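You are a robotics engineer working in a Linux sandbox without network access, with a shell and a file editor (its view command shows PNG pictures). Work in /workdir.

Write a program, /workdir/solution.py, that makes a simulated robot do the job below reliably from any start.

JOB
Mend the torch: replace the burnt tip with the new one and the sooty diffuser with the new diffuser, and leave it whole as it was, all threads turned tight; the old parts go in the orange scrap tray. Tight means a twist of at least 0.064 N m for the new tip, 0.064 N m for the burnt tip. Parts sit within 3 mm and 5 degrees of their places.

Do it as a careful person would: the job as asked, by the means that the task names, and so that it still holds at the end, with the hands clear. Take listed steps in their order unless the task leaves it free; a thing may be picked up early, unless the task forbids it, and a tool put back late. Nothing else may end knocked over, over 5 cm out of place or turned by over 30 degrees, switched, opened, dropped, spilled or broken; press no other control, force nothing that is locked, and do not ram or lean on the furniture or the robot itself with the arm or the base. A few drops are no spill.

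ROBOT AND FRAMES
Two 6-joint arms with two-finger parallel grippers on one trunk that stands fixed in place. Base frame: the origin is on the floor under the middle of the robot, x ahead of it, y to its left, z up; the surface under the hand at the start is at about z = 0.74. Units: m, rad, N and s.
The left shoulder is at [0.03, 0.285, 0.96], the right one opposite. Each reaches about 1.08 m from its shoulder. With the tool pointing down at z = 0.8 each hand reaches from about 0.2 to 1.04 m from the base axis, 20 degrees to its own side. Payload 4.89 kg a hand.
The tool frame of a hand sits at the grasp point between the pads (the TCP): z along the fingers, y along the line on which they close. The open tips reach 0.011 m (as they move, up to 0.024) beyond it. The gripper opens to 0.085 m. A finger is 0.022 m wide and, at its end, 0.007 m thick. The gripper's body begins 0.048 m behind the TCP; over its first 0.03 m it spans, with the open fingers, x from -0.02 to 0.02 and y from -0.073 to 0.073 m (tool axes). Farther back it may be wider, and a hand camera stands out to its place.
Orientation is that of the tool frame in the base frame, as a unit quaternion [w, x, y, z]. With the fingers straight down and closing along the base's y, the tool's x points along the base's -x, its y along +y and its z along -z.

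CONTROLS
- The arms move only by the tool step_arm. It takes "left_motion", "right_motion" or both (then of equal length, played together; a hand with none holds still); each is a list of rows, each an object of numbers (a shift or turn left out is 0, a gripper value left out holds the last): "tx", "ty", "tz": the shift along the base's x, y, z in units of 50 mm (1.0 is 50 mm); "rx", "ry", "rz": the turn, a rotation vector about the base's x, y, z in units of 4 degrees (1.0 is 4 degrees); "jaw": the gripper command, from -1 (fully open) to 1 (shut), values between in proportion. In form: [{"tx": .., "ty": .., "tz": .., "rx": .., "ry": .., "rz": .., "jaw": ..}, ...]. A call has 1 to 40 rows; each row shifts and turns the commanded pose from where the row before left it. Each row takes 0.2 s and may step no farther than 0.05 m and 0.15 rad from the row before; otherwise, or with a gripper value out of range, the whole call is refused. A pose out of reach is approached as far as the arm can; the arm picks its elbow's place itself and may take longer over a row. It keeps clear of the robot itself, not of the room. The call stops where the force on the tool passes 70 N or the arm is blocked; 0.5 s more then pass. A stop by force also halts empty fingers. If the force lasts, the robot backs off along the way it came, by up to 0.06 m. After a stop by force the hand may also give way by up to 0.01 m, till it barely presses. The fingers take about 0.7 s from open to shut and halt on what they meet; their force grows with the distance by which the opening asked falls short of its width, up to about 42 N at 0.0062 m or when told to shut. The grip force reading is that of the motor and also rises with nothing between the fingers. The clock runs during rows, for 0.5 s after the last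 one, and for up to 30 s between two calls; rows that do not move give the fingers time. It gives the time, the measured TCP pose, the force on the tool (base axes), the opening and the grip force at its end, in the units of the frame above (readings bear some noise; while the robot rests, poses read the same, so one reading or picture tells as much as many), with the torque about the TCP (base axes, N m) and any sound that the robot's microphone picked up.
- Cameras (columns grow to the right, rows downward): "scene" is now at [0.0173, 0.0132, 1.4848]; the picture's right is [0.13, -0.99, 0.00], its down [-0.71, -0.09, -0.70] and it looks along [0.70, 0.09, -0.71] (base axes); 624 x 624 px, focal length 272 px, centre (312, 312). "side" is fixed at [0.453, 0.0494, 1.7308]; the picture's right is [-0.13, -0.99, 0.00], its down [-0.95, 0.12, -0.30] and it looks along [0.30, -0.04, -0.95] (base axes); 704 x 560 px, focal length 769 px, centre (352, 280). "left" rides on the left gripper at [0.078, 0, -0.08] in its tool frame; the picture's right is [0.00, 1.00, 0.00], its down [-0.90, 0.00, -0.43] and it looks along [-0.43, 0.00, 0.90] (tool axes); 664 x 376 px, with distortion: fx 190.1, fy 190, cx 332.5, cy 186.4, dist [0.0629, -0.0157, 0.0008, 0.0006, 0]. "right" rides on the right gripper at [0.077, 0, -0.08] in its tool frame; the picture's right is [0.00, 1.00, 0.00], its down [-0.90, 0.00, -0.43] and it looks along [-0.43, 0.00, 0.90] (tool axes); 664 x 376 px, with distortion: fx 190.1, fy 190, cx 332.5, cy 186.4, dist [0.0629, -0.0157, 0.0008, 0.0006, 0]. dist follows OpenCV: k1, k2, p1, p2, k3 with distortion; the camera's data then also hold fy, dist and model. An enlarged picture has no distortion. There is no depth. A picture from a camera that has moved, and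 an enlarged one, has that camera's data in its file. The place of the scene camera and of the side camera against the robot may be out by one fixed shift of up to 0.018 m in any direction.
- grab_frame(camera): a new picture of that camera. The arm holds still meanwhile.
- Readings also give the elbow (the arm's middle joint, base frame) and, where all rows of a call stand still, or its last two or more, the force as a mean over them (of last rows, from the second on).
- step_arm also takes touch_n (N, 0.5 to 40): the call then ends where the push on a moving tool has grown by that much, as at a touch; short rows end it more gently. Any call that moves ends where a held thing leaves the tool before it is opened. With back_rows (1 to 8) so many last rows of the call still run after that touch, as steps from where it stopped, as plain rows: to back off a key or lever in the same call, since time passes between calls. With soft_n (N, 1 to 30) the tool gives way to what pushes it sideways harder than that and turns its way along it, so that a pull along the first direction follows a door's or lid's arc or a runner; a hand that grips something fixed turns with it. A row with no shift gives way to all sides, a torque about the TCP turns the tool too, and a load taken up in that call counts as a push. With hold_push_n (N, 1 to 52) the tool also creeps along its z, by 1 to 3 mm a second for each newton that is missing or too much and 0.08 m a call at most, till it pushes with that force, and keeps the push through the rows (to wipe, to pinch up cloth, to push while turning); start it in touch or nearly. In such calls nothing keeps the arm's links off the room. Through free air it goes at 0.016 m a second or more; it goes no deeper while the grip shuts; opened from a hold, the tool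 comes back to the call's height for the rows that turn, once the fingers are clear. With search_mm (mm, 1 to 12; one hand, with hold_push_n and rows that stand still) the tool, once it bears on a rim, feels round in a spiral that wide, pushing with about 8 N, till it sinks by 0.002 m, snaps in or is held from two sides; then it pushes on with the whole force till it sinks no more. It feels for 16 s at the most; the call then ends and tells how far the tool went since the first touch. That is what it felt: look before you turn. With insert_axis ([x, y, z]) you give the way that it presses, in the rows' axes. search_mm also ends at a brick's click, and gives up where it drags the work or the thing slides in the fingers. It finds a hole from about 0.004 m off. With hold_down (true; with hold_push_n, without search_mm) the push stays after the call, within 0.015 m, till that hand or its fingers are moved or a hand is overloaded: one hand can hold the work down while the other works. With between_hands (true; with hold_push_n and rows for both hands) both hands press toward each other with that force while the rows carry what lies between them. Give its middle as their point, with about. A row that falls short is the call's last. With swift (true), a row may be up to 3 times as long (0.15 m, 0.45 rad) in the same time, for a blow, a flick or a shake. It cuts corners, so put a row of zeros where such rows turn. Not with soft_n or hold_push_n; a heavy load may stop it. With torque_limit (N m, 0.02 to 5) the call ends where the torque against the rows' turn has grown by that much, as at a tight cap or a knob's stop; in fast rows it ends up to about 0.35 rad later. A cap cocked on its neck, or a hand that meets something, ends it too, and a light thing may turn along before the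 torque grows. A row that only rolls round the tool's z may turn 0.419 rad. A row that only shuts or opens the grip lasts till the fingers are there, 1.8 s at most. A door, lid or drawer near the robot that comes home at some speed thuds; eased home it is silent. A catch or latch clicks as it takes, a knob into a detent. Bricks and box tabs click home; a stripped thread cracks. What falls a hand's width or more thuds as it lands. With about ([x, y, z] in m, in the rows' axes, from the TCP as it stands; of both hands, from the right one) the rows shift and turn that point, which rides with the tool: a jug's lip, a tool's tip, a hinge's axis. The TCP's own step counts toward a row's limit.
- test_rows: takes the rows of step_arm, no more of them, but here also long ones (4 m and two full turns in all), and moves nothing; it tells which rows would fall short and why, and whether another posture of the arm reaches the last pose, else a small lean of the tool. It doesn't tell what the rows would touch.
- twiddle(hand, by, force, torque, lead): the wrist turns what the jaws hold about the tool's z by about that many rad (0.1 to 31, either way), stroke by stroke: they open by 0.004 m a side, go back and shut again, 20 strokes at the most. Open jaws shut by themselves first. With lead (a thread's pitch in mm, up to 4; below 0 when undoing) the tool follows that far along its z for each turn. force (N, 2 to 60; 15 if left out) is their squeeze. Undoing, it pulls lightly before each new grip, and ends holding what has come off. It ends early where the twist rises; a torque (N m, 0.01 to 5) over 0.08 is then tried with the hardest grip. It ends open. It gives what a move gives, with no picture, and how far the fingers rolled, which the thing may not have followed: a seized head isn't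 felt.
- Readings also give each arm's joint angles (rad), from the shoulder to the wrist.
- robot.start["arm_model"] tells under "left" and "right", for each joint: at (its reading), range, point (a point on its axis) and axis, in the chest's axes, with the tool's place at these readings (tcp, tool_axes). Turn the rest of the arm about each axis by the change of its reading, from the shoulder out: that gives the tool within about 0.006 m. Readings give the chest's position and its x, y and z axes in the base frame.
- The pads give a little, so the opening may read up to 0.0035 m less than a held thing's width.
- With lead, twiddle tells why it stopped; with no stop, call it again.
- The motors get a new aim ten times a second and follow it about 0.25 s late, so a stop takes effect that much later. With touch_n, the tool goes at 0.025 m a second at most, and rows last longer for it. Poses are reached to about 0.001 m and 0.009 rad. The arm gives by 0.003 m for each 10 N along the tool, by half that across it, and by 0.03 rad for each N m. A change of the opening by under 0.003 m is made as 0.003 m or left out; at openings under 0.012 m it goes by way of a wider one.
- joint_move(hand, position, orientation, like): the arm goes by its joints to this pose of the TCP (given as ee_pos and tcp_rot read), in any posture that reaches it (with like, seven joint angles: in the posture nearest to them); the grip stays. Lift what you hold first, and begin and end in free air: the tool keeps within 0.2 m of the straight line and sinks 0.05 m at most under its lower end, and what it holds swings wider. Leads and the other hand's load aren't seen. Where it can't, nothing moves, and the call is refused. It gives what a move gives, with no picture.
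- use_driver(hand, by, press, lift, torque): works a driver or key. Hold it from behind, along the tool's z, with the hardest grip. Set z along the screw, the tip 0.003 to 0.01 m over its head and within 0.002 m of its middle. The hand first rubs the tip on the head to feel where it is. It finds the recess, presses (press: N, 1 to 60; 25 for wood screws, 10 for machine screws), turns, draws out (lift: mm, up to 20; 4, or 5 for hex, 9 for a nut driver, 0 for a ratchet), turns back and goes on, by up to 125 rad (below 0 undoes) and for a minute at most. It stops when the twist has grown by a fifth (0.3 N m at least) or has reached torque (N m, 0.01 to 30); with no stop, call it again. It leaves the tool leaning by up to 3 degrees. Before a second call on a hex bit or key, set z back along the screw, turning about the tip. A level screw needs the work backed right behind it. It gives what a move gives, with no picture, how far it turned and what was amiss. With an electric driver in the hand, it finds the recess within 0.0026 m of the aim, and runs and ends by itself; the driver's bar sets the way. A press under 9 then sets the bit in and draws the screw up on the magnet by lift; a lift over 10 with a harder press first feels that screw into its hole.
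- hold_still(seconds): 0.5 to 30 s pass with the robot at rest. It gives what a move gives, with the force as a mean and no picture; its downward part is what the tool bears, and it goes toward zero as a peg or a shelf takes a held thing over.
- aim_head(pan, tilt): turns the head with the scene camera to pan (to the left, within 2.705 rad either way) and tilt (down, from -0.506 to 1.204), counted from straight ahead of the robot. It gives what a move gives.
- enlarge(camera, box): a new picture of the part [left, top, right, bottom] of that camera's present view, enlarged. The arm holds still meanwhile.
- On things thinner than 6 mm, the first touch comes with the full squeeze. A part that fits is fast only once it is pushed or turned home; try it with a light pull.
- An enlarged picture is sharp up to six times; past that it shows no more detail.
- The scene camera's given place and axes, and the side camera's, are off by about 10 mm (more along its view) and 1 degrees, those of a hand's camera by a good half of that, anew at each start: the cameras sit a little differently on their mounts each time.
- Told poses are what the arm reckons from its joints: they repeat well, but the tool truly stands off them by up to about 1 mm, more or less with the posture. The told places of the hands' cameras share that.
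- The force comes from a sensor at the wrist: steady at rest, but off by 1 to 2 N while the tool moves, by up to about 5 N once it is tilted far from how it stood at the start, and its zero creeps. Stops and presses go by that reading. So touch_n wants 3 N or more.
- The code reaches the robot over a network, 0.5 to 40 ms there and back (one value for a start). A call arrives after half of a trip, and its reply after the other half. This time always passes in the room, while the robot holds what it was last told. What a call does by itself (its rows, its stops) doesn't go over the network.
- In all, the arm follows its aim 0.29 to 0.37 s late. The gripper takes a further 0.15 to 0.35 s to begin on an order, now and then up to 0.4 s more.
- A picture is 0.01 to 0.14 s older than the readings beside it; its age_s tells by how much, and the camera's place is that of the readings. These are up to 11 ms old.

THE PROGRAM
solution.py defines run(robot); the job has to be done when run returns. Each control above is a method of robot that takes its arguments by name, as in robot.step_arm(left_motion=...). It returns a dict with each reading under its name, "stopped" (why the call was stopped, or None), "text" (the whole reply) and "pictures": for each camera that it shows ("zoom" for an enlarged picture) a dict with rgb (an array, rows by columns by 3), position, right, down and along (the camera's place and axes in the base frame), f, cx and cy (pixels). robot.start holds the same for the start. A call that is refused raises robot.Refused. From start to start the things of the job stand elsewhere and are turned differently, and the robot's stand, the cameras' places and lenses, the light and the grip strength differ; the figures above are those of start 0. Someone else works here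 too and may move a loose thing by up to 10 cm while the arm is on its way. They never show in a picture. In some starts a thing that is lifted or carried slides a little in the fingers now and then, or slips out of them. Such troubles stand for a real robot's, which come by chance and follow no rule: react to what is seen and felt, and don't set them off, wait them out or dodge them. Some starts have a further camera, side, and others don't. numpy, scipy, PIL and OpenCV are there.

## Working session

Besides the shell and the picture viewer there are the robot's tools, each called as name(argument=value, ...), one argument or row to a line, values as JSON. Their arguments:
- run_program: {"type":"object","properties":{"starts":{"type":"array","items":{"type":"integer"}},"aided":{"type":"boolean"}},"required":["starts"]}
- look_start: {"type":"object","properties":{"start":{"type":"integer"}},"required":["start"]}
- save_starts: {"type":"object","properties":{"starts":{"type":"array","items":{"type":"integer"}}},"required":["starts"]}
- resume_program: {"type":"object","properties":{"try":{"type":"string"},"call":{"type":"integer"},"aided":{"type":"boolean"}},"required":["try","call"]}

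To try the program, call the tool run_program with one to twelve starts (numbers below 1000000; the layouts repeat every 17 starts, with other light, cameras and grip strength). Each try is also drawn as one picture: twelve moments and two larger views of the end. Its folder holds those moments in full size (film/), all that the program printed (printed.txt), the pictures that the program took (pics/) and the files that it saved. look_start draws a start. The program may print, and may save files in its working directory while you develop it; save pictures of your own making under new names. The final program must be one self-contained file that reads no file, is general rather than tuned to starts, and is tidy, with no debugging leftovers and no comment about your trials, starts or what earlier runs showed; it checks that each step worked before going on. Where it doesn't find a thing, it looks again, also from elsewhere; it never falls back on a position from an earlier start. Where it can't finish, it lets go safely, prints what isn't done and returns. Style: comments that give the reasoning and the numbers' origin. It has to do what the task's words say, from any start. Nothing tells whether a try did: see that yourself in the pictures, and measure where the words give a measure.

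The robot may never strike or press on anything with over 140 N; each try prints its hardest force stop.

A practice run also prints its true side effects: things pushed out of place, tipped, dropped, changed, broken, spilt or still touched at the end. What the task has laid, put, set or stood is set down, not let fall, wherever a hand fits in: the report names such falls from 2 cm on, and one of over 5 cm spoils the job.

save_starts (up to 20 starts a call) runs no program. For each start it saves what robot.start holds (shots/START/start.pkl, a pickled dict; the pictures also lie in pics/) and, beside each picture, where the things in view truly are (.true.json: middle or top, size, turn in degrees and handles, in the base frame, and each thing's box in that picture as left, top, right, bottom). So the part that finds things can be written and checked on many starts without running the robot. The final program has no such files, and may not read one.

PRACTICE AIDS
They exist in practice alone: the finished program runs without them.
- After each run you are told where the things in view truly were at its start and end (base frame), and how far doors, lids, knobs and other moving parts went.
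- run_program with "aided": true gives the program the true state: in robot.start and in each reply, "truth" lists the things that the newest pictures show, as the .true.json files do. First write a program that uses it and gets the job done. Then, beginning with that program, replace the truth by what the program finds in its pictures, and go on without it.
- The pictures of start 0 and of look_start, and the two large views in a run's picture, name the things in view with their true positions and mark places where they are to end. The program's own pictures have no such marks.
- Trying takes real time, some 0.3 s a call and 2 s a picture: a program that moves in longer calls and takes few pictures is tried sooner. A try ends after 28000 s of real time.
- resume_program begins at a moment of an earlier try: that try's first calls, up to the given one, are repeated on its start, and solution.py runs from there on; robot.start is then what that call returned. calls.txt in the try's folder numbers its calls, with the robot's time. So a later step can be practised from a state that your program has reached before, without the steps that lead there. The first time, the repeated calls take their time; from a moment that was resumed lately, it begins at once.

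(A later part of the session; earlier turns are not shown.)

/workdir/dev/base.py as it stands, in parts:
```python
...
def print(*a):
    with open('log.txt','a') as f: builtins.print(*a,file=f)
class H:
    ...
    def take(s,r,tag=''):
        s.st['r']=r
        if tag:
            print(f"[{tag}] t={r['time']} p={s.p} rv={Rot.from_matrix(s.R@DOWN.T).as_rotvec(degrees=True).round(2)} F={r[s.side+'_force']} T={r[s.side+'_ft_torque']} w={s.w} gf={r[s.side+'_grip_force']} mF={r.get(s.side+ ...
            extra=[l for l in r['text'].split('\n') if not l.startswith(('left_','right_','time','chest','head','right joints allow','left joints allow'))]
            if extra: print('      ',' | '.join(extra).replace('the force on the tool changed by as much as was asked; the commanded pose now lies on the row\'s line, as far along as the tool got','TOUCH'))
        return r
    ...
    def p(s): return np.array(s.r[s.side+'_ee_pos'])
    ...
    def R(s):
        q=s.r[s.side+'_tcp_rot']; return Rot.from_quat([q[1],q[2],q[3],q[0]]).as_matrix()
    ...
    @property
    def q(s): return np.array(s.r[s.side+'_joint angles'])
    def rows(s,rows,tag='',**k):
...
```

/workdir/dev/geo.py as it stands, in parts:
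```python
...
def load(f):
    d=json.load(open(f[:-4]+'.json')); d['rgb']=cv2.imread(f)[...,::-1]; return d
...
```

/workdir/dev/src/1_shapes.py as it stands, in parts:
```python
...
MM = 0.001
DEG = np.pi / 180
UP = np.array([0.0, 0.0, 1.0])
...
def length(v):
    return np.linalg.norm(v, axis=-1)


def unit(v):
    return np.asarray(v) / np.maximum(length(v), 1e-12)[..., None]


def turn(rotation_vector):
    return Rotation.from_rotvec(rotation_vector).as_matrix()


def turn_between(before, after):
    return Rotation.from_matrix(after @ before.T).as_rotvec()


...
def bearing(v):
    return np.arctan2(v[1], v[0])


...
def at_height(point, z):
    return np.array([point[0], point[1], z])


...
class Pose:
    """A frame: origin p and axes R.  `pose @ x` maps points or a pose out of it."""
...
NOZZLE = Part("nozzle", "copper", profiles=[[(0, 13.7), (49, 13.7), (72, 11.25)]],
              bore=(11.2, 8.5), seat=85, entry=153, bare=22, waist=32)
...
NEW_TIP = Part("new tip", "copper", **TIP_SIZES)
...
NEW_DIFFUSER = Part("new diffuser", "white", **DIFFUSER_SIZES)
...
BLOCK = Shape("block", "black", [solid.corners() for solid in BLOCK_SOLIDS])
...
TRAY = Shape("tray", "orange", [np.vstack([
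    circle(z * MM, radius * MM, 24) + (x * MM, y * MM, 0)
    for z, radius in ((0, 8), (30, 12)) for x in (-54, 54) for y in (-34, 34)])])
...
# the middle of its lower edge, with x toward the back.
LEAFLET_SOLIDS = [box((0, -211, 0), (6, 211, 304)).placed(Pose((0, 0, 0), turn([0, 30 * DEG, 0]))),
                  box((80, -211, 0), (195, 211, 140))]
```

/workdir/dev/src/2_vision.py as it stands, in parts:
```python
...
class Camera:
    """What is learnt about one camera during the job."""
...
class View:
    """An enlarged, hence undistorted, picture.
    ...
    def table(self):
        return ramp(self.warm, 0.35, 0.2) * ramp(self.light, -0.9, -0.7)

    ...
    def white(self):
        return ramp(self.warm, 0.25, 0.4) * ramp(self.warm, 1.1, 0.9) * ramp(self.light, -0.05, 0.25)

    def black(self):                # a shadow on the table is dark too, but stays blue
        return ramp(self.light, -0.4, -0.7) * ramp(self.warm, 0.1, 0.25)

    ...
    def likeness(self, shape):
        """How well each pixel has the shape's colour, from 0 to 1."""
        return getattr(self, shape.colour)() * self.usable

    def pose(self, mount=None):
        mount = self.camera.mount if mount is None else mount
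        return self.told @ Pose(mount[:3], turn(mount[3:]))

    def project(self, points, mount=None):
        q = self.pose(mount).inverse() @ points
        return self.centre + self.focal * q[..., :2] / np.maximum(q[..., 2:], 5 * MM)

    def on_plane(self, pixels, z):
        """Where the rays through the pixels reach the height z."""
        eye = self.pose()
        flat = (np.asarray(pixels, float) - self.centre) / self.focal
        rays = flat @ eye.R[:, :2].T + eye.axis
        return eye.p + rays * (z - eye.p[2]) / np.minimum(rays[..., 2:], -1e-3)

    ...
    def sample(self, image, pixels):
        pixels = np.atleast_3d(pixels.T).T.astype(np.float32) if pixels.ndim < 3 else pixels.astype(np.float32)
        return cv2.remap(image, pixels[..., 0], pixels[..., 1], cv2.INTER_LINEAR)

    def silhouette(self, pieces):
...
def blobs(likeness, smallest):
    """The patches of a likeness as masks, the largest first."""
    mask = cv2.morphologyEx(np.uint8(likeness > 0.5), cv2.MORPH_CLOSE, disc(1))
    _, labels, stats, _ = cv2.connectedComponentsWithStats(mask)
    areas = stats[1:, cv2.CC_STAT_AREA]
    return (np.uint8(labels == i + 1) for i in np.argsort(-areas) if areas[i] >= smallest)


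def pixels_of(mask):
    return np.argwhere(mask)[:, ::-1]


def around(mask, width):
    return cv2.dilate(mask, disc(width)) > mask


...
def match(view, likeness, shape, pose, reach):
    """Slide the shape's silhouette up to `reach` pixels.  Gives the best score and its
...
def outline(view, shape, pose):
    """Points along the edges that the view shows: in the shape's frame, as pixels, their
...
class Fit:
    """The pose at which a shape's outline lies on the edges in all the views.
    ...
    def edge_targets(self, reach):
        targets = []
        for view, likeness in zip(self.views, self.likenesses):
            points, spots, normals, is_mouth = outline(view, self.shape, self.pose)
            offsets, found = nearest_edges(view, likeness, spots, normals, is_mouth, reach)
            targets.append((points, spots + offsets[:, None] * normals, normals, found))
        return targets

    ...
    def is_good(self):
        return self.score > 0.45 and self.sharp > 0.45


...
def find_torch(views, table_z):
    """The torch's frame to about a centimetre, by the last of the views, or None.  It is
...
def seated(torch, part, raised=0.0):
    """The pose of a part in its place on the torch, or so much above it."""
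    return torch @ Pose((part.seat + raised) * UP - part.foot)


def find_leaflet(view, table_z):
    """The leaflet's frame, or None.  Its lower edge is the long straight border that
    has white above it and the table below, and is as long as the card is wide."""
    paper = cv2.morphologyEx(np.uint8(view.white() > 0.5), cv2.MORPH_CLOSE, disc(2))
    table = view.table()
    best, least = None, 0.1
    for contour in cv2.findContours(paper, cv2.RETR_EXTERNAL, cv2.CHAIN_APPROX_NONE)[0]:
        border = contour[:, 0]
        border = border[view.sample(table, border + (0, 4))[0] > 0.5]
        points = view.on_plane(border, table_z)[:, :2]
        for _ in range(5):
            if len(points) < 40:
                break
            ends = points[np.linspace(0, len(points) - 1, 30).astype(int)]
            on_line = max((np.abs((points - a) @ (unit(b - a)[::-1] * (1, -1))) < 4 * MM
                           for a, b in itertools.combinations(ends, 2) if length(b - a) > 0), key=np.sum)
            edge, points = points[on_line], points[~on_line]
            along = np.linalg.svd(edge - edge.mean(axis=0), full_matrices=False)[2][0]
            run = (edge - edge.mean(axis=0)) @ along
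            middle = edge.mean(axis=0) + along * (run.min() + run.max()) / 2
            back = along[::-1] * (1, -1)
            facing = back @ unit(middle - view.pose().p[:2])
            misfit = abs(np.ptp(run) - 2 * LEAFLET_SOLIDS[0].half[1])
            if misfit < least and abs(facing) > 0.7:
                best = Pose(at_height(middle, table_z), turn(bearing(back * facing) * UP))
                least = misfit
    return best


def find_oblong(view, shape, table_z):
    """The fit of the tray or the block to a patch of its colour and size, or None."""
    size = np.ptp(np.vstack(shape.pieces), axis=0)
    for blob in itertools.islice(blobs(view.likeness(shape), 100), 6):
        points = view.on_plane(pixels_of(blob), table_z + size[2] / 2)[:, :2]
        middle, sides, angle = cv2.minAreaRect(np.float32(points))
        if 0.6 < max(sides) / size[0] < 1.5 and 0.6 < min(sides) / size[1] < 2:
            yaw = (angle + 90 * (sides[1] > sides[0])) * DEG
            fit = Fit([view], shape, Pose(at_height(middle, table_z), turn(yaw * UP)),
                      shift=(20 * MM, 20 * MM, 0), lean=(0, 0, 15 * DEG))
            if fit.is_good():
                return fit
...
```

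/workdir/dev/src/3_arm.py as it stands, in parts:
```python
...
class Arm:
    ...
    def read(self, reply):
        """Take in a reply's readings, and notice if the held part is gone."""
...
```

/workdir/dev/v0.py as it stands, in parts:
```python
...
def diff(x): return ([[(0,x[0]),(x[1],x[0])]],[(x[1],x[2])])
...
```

View /workdir/start0/pics/000_side.png

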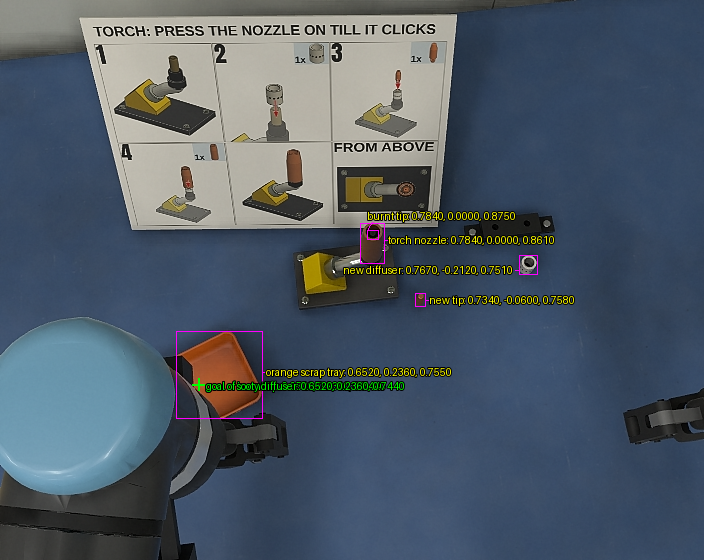

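```bash
cd /workdir; ls runs runs/008_start0 runs/008_start0/pics; cat dev/e6.py; cat dev/mont.py
```

```text
runs:
003_start0
004_start0
005_start0
006_start0
007_start0
008_start0
008_start11
008_start16
008_start2
008_start8
008_start9

runs/008_start0:
calls.txt
data.pkl
film
film.png
log.txt
pics
printed.txt
solution.py

runs/008_start0/pics:
000_left.json
000_left.png
000_right.json
000_right.png
000_scene.json
000_scene.png
000_side.json
000_side.png
005_zoom.json
005_zoom.png
008_zoom.json
008_zoom.png
009_zoom.json
009_zoom.png
011_zoom.json
011_zoom.png
013_zoom.json
013_zoom.png
016_zoom.json
016_zoom.png
018_zoom.json
018_zoom.png
022_zoom.json
022_zoom.png
024_zoom.json
024_zoom.png
026_zoom.json
026_zoom.png
028_zoom.json
028_zoom.png
039_zoom.json
039_zoom.png
050_zoom.json
050_zoom.png
061_zoom.json
061_zoom.png
077_zoom.json
077_zoom.png
082_zoom.json
082_zoom.png
087_zoom.json
087_zoom.png
092_zoom.json
092_zoom.png
def run(robot):
    L,R=hands(robot)
    D=[]; T=truth(robot.start)
    def keep(tag,p):
        T.update(truth(R.st.get('z',{})))
        D.append(dict(tag=tag,pic=p,p=R.p,R=R.R,w=R.w,q=R.q))
    L.to([0.30,0.62,1.10],DOWN); R.go([0.30,-0.62,1.10],DOWN)
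    R.take(robot.aim_head(pan=-0.05,tilt=0.80))
    keep('scene',R.zoom([112,112,512,512],'scene'))
    c=np.array(T['torch nozzle']['centre'][:2]); at=lambda z,xy=c: np.r_[xy,z]
    R.go(at(1.02,c+[-0.08,-0.05]),DOWN); keep('survey',R.zoom([0,0,664,376])); keep('survey',R.zoom([152,30,512,234]))
    for k,(yaw,off,z) in enumerate([(0,[0,0],0.945),(0,[0,0],0.92),(90,[0,0],0.92),(170,[0,0],0.92),(-90,[0,0],0.92),(0,[-0.03,-0.06],0.95),(0,[-0.06,0.06],0.95),(0,[0.0,-0.08],0.97)]):
        R.go(at(z,c+off),Rz(rad(yaw/2))@DOWN) if k==4 else None
        R.go(at(z,c+off),Rz(rad(yaw))@DOWN,'cal'); keep('cal',R.zoomat(at(0.875),42))
    if robot.start['right_ee_pos'][0]<0.52:
        R.go(at(0.93),DOWN,w=0.04)
        for yaw in (0,90,170):
            R.go(at(0.93),Rz(rad(yaw))@DOWN)
            for i in range(4): R.go(at(0.872),Rz(rad(yaw))@DOWN,'fine')
            R.grip(0); R.by(tag='gripped',still=3); keep('grip',R.zoomat(at(0.875),60)); R.grip(0.04)
        R.go(at(0.94)); R.go(at(0.935),DOWN,w=0.012); R.by([0,0,-0.02],tag='touch',step=0.001,touch_n=3); R.by(tag='rest',still=3); R.by([0,0,-0.001],tag='more',still=3); R.by([0,0,-0.001],tag='more',still=3)
        R.go(at(0.94))
    R.go(at(0.94),DOWN,w=0.085)
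    for n in ('new tip','new diffuser'):
        P=np.array(T[n]['centre'])
        near=np.linalg.norm(P[:2]-c)<0.125
        for yaw in (0,70):
            R.to(at(0.94,P[:2]),Rz(rad(yaw))@DOWN)
            R.go(at(0.93 if near else 0.83,P[:2])); keep(n,R.zoomat(P,32))
            R.to(at(0.94,P[:2]))
    pickle.dump((D,T),open('data.pkl','wb'))
import sys, cv2, numpy as np, os
# usage: mont.py out cols width files...
out=sys.argv[1]; cols=int(sys.argv[2]); W=int(sys.argv[3]); fs=sys.argv[4:]
ims=[]
for f in fs:
    im=cv2.imread(f); h=int(im.shape[0]*W/im.shape[1]); im=cv2.resize(im,(W,h),interpolation=cv2.INTER_AREA if W<im.shape[1] else cv2.INTER_CUBIC)
    cv2.putText(im,os.path.basename(f)[:-4],(3,12),0,0.45,(0,255,255),1); ims.append(im)
rows=[]
for i in range(0,len(ims),cols):
    r=ims[i:i+cols]; H=max(x.shape[0] for x in r)
    r=[np.pad(x,((0,H-x.shape[0]),(0,0),(0,0))) for x in r]+[np.zeros((H,W,3),np.uint8)]*(cols-len(r))
    rows.append(np.hstack(r))
cv2.imwrite(out,np.vstack(rows))
```

```bash
cd /workdir/dev; cat > t2.py <<'E'
import pickle,sys,time
exec(open('src/1_shapes.py').read()+open('src/2_vision.py').read())
ims=[]
for s in (0,8,9,11,16,2):
    D,T=pickle.load(open(f'../runs/008_start{s}/data.pkl','rb'))
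    h=View(D[0]['pic'],Camera())
    rgb=D[0]['pic']['rgb'][:,:,::-1]
    m=np.dstack([h.table(),h.white(),h.black()])*255
    ims.append(cv2.resize(np.vstack([rgb,m.astype(np.uint8)]),None,fx=.5,fy=.5,interpolation=cv2.INTER_AREA))
    print(rgb.shape)
cv2.imwrite('/tmp/a.png',np.hstack(ims))
E
python3 t2.py
```

```text
(624, 624, 3)
(624, 624, 3)
(624, 624, 3)
(624, 624, 3)
(624, 624, 3)
(624, 624, 3)
```

View /tmp/a.png

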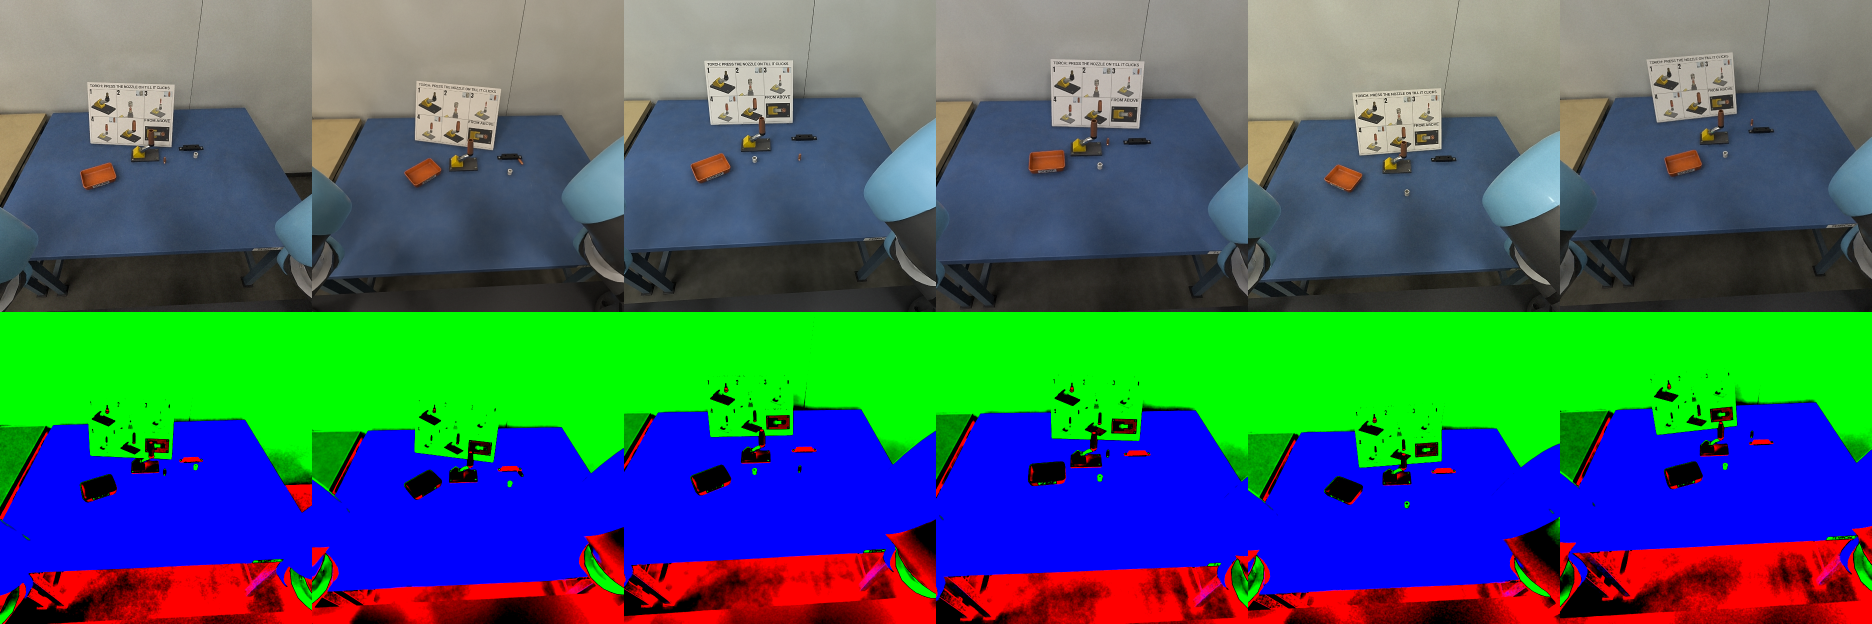

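```bash
cd /workdir/dev; python3 - <<'E'
import re
s=open('src/2_vision.py').read()
a=s.index('def find_leaflet'); 
s=s[:a]+'''def find_leaflet(view, table_z):
    """The leaflet's frame, or None.  Its lower edge is the straight border that has white
    on its far side and the table on its near side, and is as long as the card is wide."""
    eye = view.pose().p
    border = view.on_plane(pixels_of(around(np.uint8(view.table() > 0.5), 1)), table_z)
    border = border[::len(border) // 3000 + 1]
    away = 8 * MM * unit((border - eye) * (1, 1, 0))
    points = border[(view.sample(view.white(), view.project(border + away)) > 0.5)
                    & (view.sample(view.table(), view.project(border - away)) > 0.5)]
    best, least = None, 60 * MM
    while len(points) > 40:
        ends = points[np.linspace(0, len(points) - 1, 25).astype(int)]
        on_line = max((length(np.cross(points - a, unit(b - a))) < 4 * MM
                       for a, b in itertools.combinations(ends, 2)), key=np.sum)
        line, points = points[on_line], points[~on_line]
        along = np.linalg.svd(line - line.mean(axis=0), full_matrices=False)[2][0]
        run = np.sort((line - line.mean(axis=0)) @ along)
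        # The torch or the hand may hide a stretch, but a wider gap is the end of the card.
        run = max(np.split(run, np.flatnonzero(np.diff(run) > 0.12) + 1), key=len)
        middle = line.mean(axis=0) + along * (run[0] + run[-1]) / 2
        back = np.cross(along, UP)
        misfit = abs(run[-1] - run[0] - LEAFLET_WIDTH)
        if misfit < least and len(run) > 40:
            best, least = Pose(middle, turn(bearing(back * (back @ (middle - eye))) * UP)), misfit
    return best


def find_oblong(view, shape, table_z):
    """The pose of the tray or the block: a patch of its colour and size amid the table."""
    size = np.ptp(np.vstack(shape.pieces), axis=0)
    table = view.table()
    for blob in itertools.islice(blobs(view.likeness(shape), 100), 12):
        points = view.on_plane(pixels_of(blob), table_z + size[2] / 2)[:, :2]
        middle, sides, angle = cv2.minAreaRect(np.float32(points))
        if (0.6 < max(sides) / size[0] < 1.5 and 0.6 < min(sides) / size[1] < 2
                and table[around(blob, 8)].mean() > 0.4):
            yaw = (angle + 90 * (sides[1] > sides[0])) * DEG
            fit = Fit([view], shape, Pose(at_height(middle, table_z), turn(yaw * UP)),
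                      shift=(20 * MM, 20 * MM, 0), lean=(0, 0, 15 * DEG))
            if fit.is_good():
                return fit.pose
    return None
'''
s=s.replace('''        pixels = np.atleast_3d(pixels.T).T.astype(np.float32) if pixels.ndim < 3 else pixels.astype(np.float32)
        return cv2.remap(image, pixels[..., 0], pixels[..., 1], cv2.INTER_LINEAR)
''','''        """The image's values at a list or a grid of pixels; 0 outside it."""
        grid = np.float32(pixels).reshape(len(pixels), -1, 2)
        return cv2.remap(image, grid, None, cv2.INTER_LINEAR).reshape(pixels.shape[:-1] + image.shape[2:])
''')
open('src/2_vision.py','w').write(s)
s=open('src/1_shapes.py').read()
s=s.replace('LEAFLET_SOLIDS = [','LEAFLET_WIDTH = 420 * MM\nLEAFLET_SOLIDS = [')
open('src/1_shapes.py','w').write(s)
E
cat > t1.py <<'E'
import pickle,sys,time
exec(open('src/1_shapes.py').read()+open('src/2_vision.py').read())
np.set_printoptions(precision=4,suppress=True,linewidth=200)
f=lambda p:None if p is None else (p.p[:2],round(bearing(p.R[:,0])/DEG))
for s in (0,8,9,11,16,2):
    D,T=pickle.load(open(f'../runs/008_start{s}/data.pkl','rb'))
    t0=time.time()
    cam=Camera()
    h=View(D[0]['pic'],Camera()); v=View(D[1]['pic'],cam)
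    b=find_torch([h,v],.74)
    cal=[View(d['pic'],cam) for d in D if d['tag']=='cal']
    F=Fit(cal[:1],NOZZLE,seated(b,NOZZLE),(.02,.02,0),reach=.03)
    F=Fit(cal,NOZZLE,F.pose,(.02,.02,0),reach=.02,calibrate=True)
    print(s,'noz',(F.pose.p-T['torch nozzle']['centre'])*1e3,round(F.score,2),round(F.sharp,2),cam.mount[:3]*1e3,cam.mount[3:]/DEG,round(time.time()-t0,1))
    for w in (h,v):
        l=find_leaflet(w,.74)
        print('   leaf',f(l and l@Pose([.0965,0,0])),T['leaflet']['centre'][:2],T['leaflet']['yaw']+90,'tray',f(find_oblong(w,TRAY,.74)),T['orange scrap tray']['centre'][:2],T['orange scrap tray']['yaw'],'block',f(find_oblong(w,BLOCK,.74)))
    for P in (NEW_TIP,NEW_DIFFUSER):
        vs=[View(d['pic'],cam) for d in D if d['tag']==P.name]
        F=Fit(vs,P,Pose(np.array(T[P.name]['centre'])+[.004,-.003,0]),(.01,.01,.005))
        print('   ',P.name,(F.pose.p-T[P.name]['centre'])*1e3,round(F.score,2),round(F.sharp,2),round(time.time()-t0,1))
E
python3 t1.py; python3 mont.py /tmp/a.png 3 600 ../runs/008_start{0,16,2}/pics/008_zoom.png ../runs/008_start0/pics/0{87,92,77}_zoom.png
```

```text
0 noz [-1.2373  0.5894  0.    ] 0.65 0.61 [-2.3443  2.4486 -6.7036] [-0.3776  0.0809  0.0974] 0.4
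   leaf (array([0.9193, 0.0751]), -6) [0.957, 0.096] -7.0 tray (array([0.6169, 0.2174]), 111) [0.652, 0.236] -69.0 block (array([ 0.7838, -0.2194]), 90)
   leaf (array([0.9591, 0.0954]), -7) [0.957, 0.096] -7.0 tray (array([0.6552, 0.2372]), 111) [0.652, 0.236] -69.0 block (array([ 0.8217, -0.2014]), 89)
    new tip [-1.6336  0.3613  0.8339] 0.77 0.95 0.6
    new diffuser [-1.871   0.0235 -0.5704] 0.63 0.89 0.6
8 noz [-0.6761  0.3124  0.    ] 0.59 0.65 [-0.6218 -1.397   0.1514] [-0.4632 -0.0289 -0.1922] 0.4
   leaf (array([0.9201, 0.014 ]), -14) [0.918, 0.01] -13.0 tray (array([0.6322, 0.1678]), 128) [0.628, 0.165] -52.0 block (array([ 0.7195, -0.2476]), 90)
   leaf (array([0.9216, 0.0117]), -13) [0.918, 0.01] -13.0 tray (array([0.6338, 0.1691]), 127) [0.628, 0.165] -52.0 block (array([ 0.7248, -0.2506]), 90)
    new tip [ 2.6542 -3.7349  0.8503] 0.22 0.12 0.6
    new diffuser [-0.6636  0.5239 -0.3854] 0.63 0.89 0.6
9 noz [1.2004 0.7218 0.    ] 0.53 0.67 [2.2283 3.3487 2.452 ] [0.1684 0.3013 0.0326] 0.4
   leaf (array([1.0794, 0.0951]), -1) [1.041, 0.054] 0.0 tray (array([0.6669, 0.263 ]), 117) [0.639, 0.214] -63.0 block (array([ 0.8507, -0.1675]), 89)
   leaf (array([1.044 , 0.0607]), 1) [1.041, 0.054] 0.0 tray (array([0.6383, 0.2151]), 119) [0.639, 0.214] -63.0 block (array([ 0.8286, -0.1984]), 91)
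    new tip [ 1.8569  0.7547 -0.5658] 0.9 0.96 0.5
    new diffuser [1.4448 0.3122 0.1821] 0.69 0.92 0.6
11 noz [0.6987 1.0952 0.    ] 0.63 0.72 [ 1.9124 -0.6619  2.1336] [ 0.0185 -0.2237 -0.1865] 0.4
   leaf (array([ 1.0298, -0.0758]), -5) [1.031, -0.074] -4.0 tray (array([0.7052, 0.1449]), 93) [0.701, 0.142] -85.0 block (array([ 0.8156, -0.2514]), 87)
   leaf None [1.031, -0.074] -4.0 tray (array([0.7037, 0.1453]), 95) [0.701, 0.142] -85.0 block (array([ 0.8252, -0.2492]), 90)
    new tip [0.8    1.216  1.1473] 0.82 0.81 0.5
    new diffuser [0.8169 1.0647 0.6226] 0.72 0.92 0.6
16 noz [1.7246 0.4495 0.    ] 0.5 0.39 [-4.9087 -7.2367  0.582 ] [-0.4742 -0.3064 -0.0503] 0.4
   leaf (array([ 0.8614, -0.0202]), 4) [0.878, -0.035] 4.0 tray (array([0.6028, 0.2269]), 62) [0.611, 0.218] -118.0 block (array([ 0.7034, -0.2326]), 90)
   leaf (array([ 0.8859, -0.0333]), 4) [0.878, -0.035] 4.0 tray (array([0.6118, 0.2224]), 62) [0.611, 0.218] -118.0 block (array([ 0.7286, -0.2543]), 90)
    new tip [1.5263 0.4882 0.5573] 0.91 0.65 0.5
    new diffuser [ 0.8915 -0.9834  0.9586] 0.58 0.48 0.6
2 noz [ 0.1561 -1.3823  0.    ] 0.5 0.65 [-5.4915 -2.3876 -2.9883] [-0.283  -0.4731  0.0119] 0.4
   leaf (array([1.1194, 0.0546]), 8) [1.095, 0.073] 7.0 tray (array([0.6869, 0.103 ]), 107) [0.67, 0.119] -73.0 block (array([ 0.8983, -0.275 ]), 91)
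   leaf (array([1.0986, 0.076 ]), 7) [1.095, 0.073] 7.0 tray (array([0.6693, 0.1159]), 107) [0.67, 0.119] -73.0 block (array([ 0.8768, -0.2531]), 90)
    new tip [-0.3087 -0.6437 -0.5588] 0.9 0.58 0.6
    new diffuser [ 0.0036 -1.8518  1.4854] 0.69 0.88 0.6
```

View /tmp/a.png

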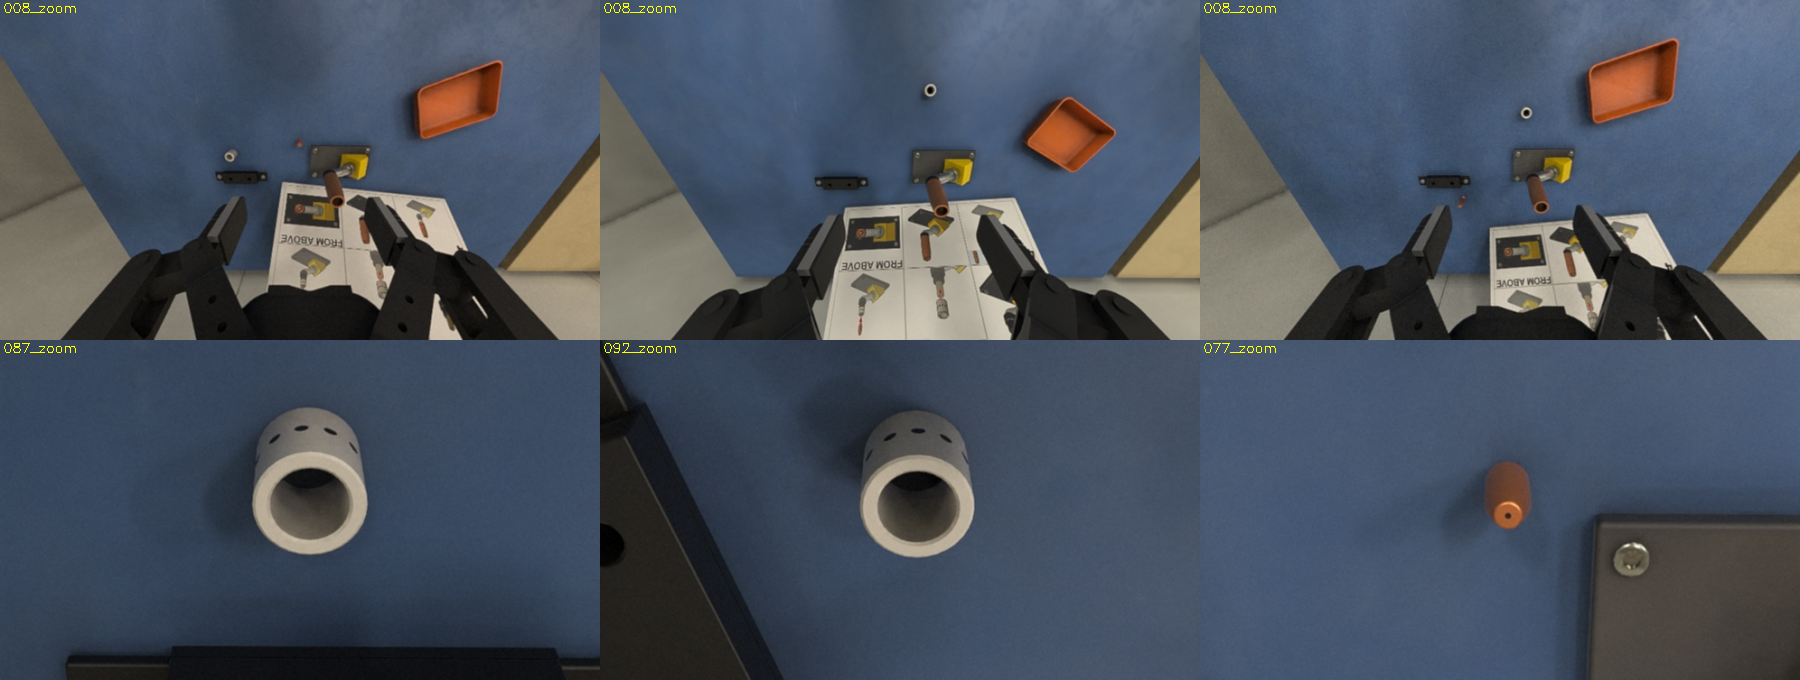

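```bash
cd /workdir/dev; cat > src/0_dev.py <<'E'
import builtins as _b, pickle as _pk, time as _time  # DEV
_LOG = {"t": 0, "truth": {}, "n": 0, "calls": 0, "fits": []}  # DEV
def log(*a):  # DEV
    np.set_printoptions(precision=4, suppress=True, linewidth=200)  # DEV
    with open("log.txt", "a") as f: _b.print("[%6.1f #%d]" % (_LOG["t"], _LOG["calls"]), *a, file=f)  # DEV
def trace(arm, reply):  # DEV
    _LOG["t"] = reply.get("time", _LOG["t"])  # DEV
    t = reply.get("truth")  # DEV
    if isinstance(t, dict): t = t.get("things", t)  # DEV
    for x in t or []:  # DEV
        if "centre" in x: _LOG["truth"][x["name"]] = x  # DEV
    if arm is None: return  # DEV
    extra = [l for l in reply.get("text", "").split("\n") if l and not l.startswith(("left_", "right_", "time", "chest", "head", "right joints allow", "left joints allow"))]  # DEV
    extra = " | ".join(extra).replace("the force on the tool changed by as much as was asked; the commanded pose now lies on the row's line, as far along as the tool got", "TOUCH")  # DEV
    a = getattr(arm, "aim", arm.pose)  # DEV
    log("   .", arm.side[0], arm.pose.p, "yaw %.0f tilt %.1f" % ((bearing(arm.pose.R[:, 1]) - np.pi / 2) / DEG, np.arctan2(-arm.pose.R[2, 0], -arm.pose.R[2, 2]) / DEG), "err", ((arm.pose.p - a.p) * 1e3).round(1), "%.1f" % (length(turn_between(a.R, arm.pose.R)) / DEG), "w %.1f" % (arm.width * 1e3), "F", arm.force.round(1), "Tz", arm.twist, "q7 %.2f" % reply[arm.side + "_joint angles"][6], extra[:300])  # DEV
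def overlay(view, shape, pose, like=False):  # DEV
    im = np.ascontiguousarray(view.picture["rgb"][:, :, ::-1])  # DEV
    if like: im = cv2.cvtColor(np.uint8(view.likeness(shape) * 255), cv2.COLOR_GRAY2BGR)  # DEV
    im[view.usable == 0] = im[view.usable == 0] // 2 + np.uint8([40, 0, 40])  # DEV
    for s in outline(view, shape, pose)[1]:  # DEV
        x, y = np.int32(s.round())  # DEV
        if 0 <= x < im.shape[1] and 0 <= y < im.shape[0]: im[y, x] = (0, 255, 0)  # DEV
    return im  # DEV
def shown(tag, fit):  # DEV
    _LOG["n"] += 1  # DEV
    t = _LOG["truth"].get({"nozzle": "torch nozzle", "tray": "orange scrap tray"}.get(fit.shape.name, fit.shape.name))  # DEV
    log("FIT", _LOG["n"], tag, fit.shape.name, fit.pose.p, "axis", fit.pose.axis.round(3), "score %.2f sharp %.2f" % (fit.score, fit.sharp), "moved", (fit.values[:3] * 1e3).round(1), (fit.values[3:6] / DEG).round(1), *(["vs truth", ((fit.pose.p - t["centre"]) * 1e3).round(1)] if t else []))  # DEV
    cv2.imwrite("fit%02d_%s.jpg" % (_LOG["n"], tag), np.hstack([overlay(v, fit.shape, fit.pose) for v in fit.views]), [1, 92])  # DEV
    return fit  # DEV
E
cat > t3.py <<'E'
import pickle,sys,time
exec(open('src/1_shapes.py').read()+open('src/2_vision.py').read()+open('src/0_dev.py').read())
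rows=[]
for s in (16,2):
    D,T=pickle.load(open(f'../runs/008_start{s}/data.pkl','rb'))
    cam=Camera()
    h=View(D[0]['pic'],Camera()); v=View(D[1]['pic'],cam)
    b=find_torch([h,v],.74)
    cal=[View(d['pic'],cam) for d in D if d['tag']=='cal']
    F=Fit(cal[:1],NOZZLE,seated(b,NOZZLE),(.02,.02,0),reach=.03)
    F=Fit(cal,NOZZLE,F.pose,(.02,.02,0),reach=.02,calibrate=True)
    print([round(match(w,w.likeness(NOZZLE),NOZZLE,F.pose,1)[0],2) for w in cal],[round(t[3].mean(),2) for t in F.edge_targets(2)],[round(t[3].mean(),2) for t in F.edge_targets(4)])
    for like in (0,1): rows.append(np.hstack([overlay(w,NOZZLE,F.pose,like)[:,140:520] for w in cal[:5]]))
cv2.imwrite('/tmp/a.png',np.vstack(rows))
E
python3 t3.py
```

```text
[0.8, 0.74, 0.5, 0.66, 0.79, 0.79, 0.79, 0.79] [np.float64(0.52), np.float64(0.44), np.float64(0.22), np.float64(0.34), np.float64(0.43), np.float64(0.42), np.float64(0.39), np.float64(0.38)] [np.float64(0.64), np.float64(0.59), np.float64(0.41), np.float64(0.52), np.float64(0.52), np.float64(0.52), np.float64(0.5), np.float64(0.52)]
[0.85, 0.87, 0.5, 0.66, 0.59, 0.59, 0.58, 0.58] [np.float64(0.8), np.float64(0.75), np.float64(0.59), np.float64(0.7), np.float64(0.6), np.float64(0.53), np.float64(0.61), np.float64(0.61)] [np.float64(0.82), np.float64(0.81), np.float64(0.6), np.float64(0.73), np.float64(0.64), np.float64(0.59), np.float64(0.66), np.float64(0.66)]
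```

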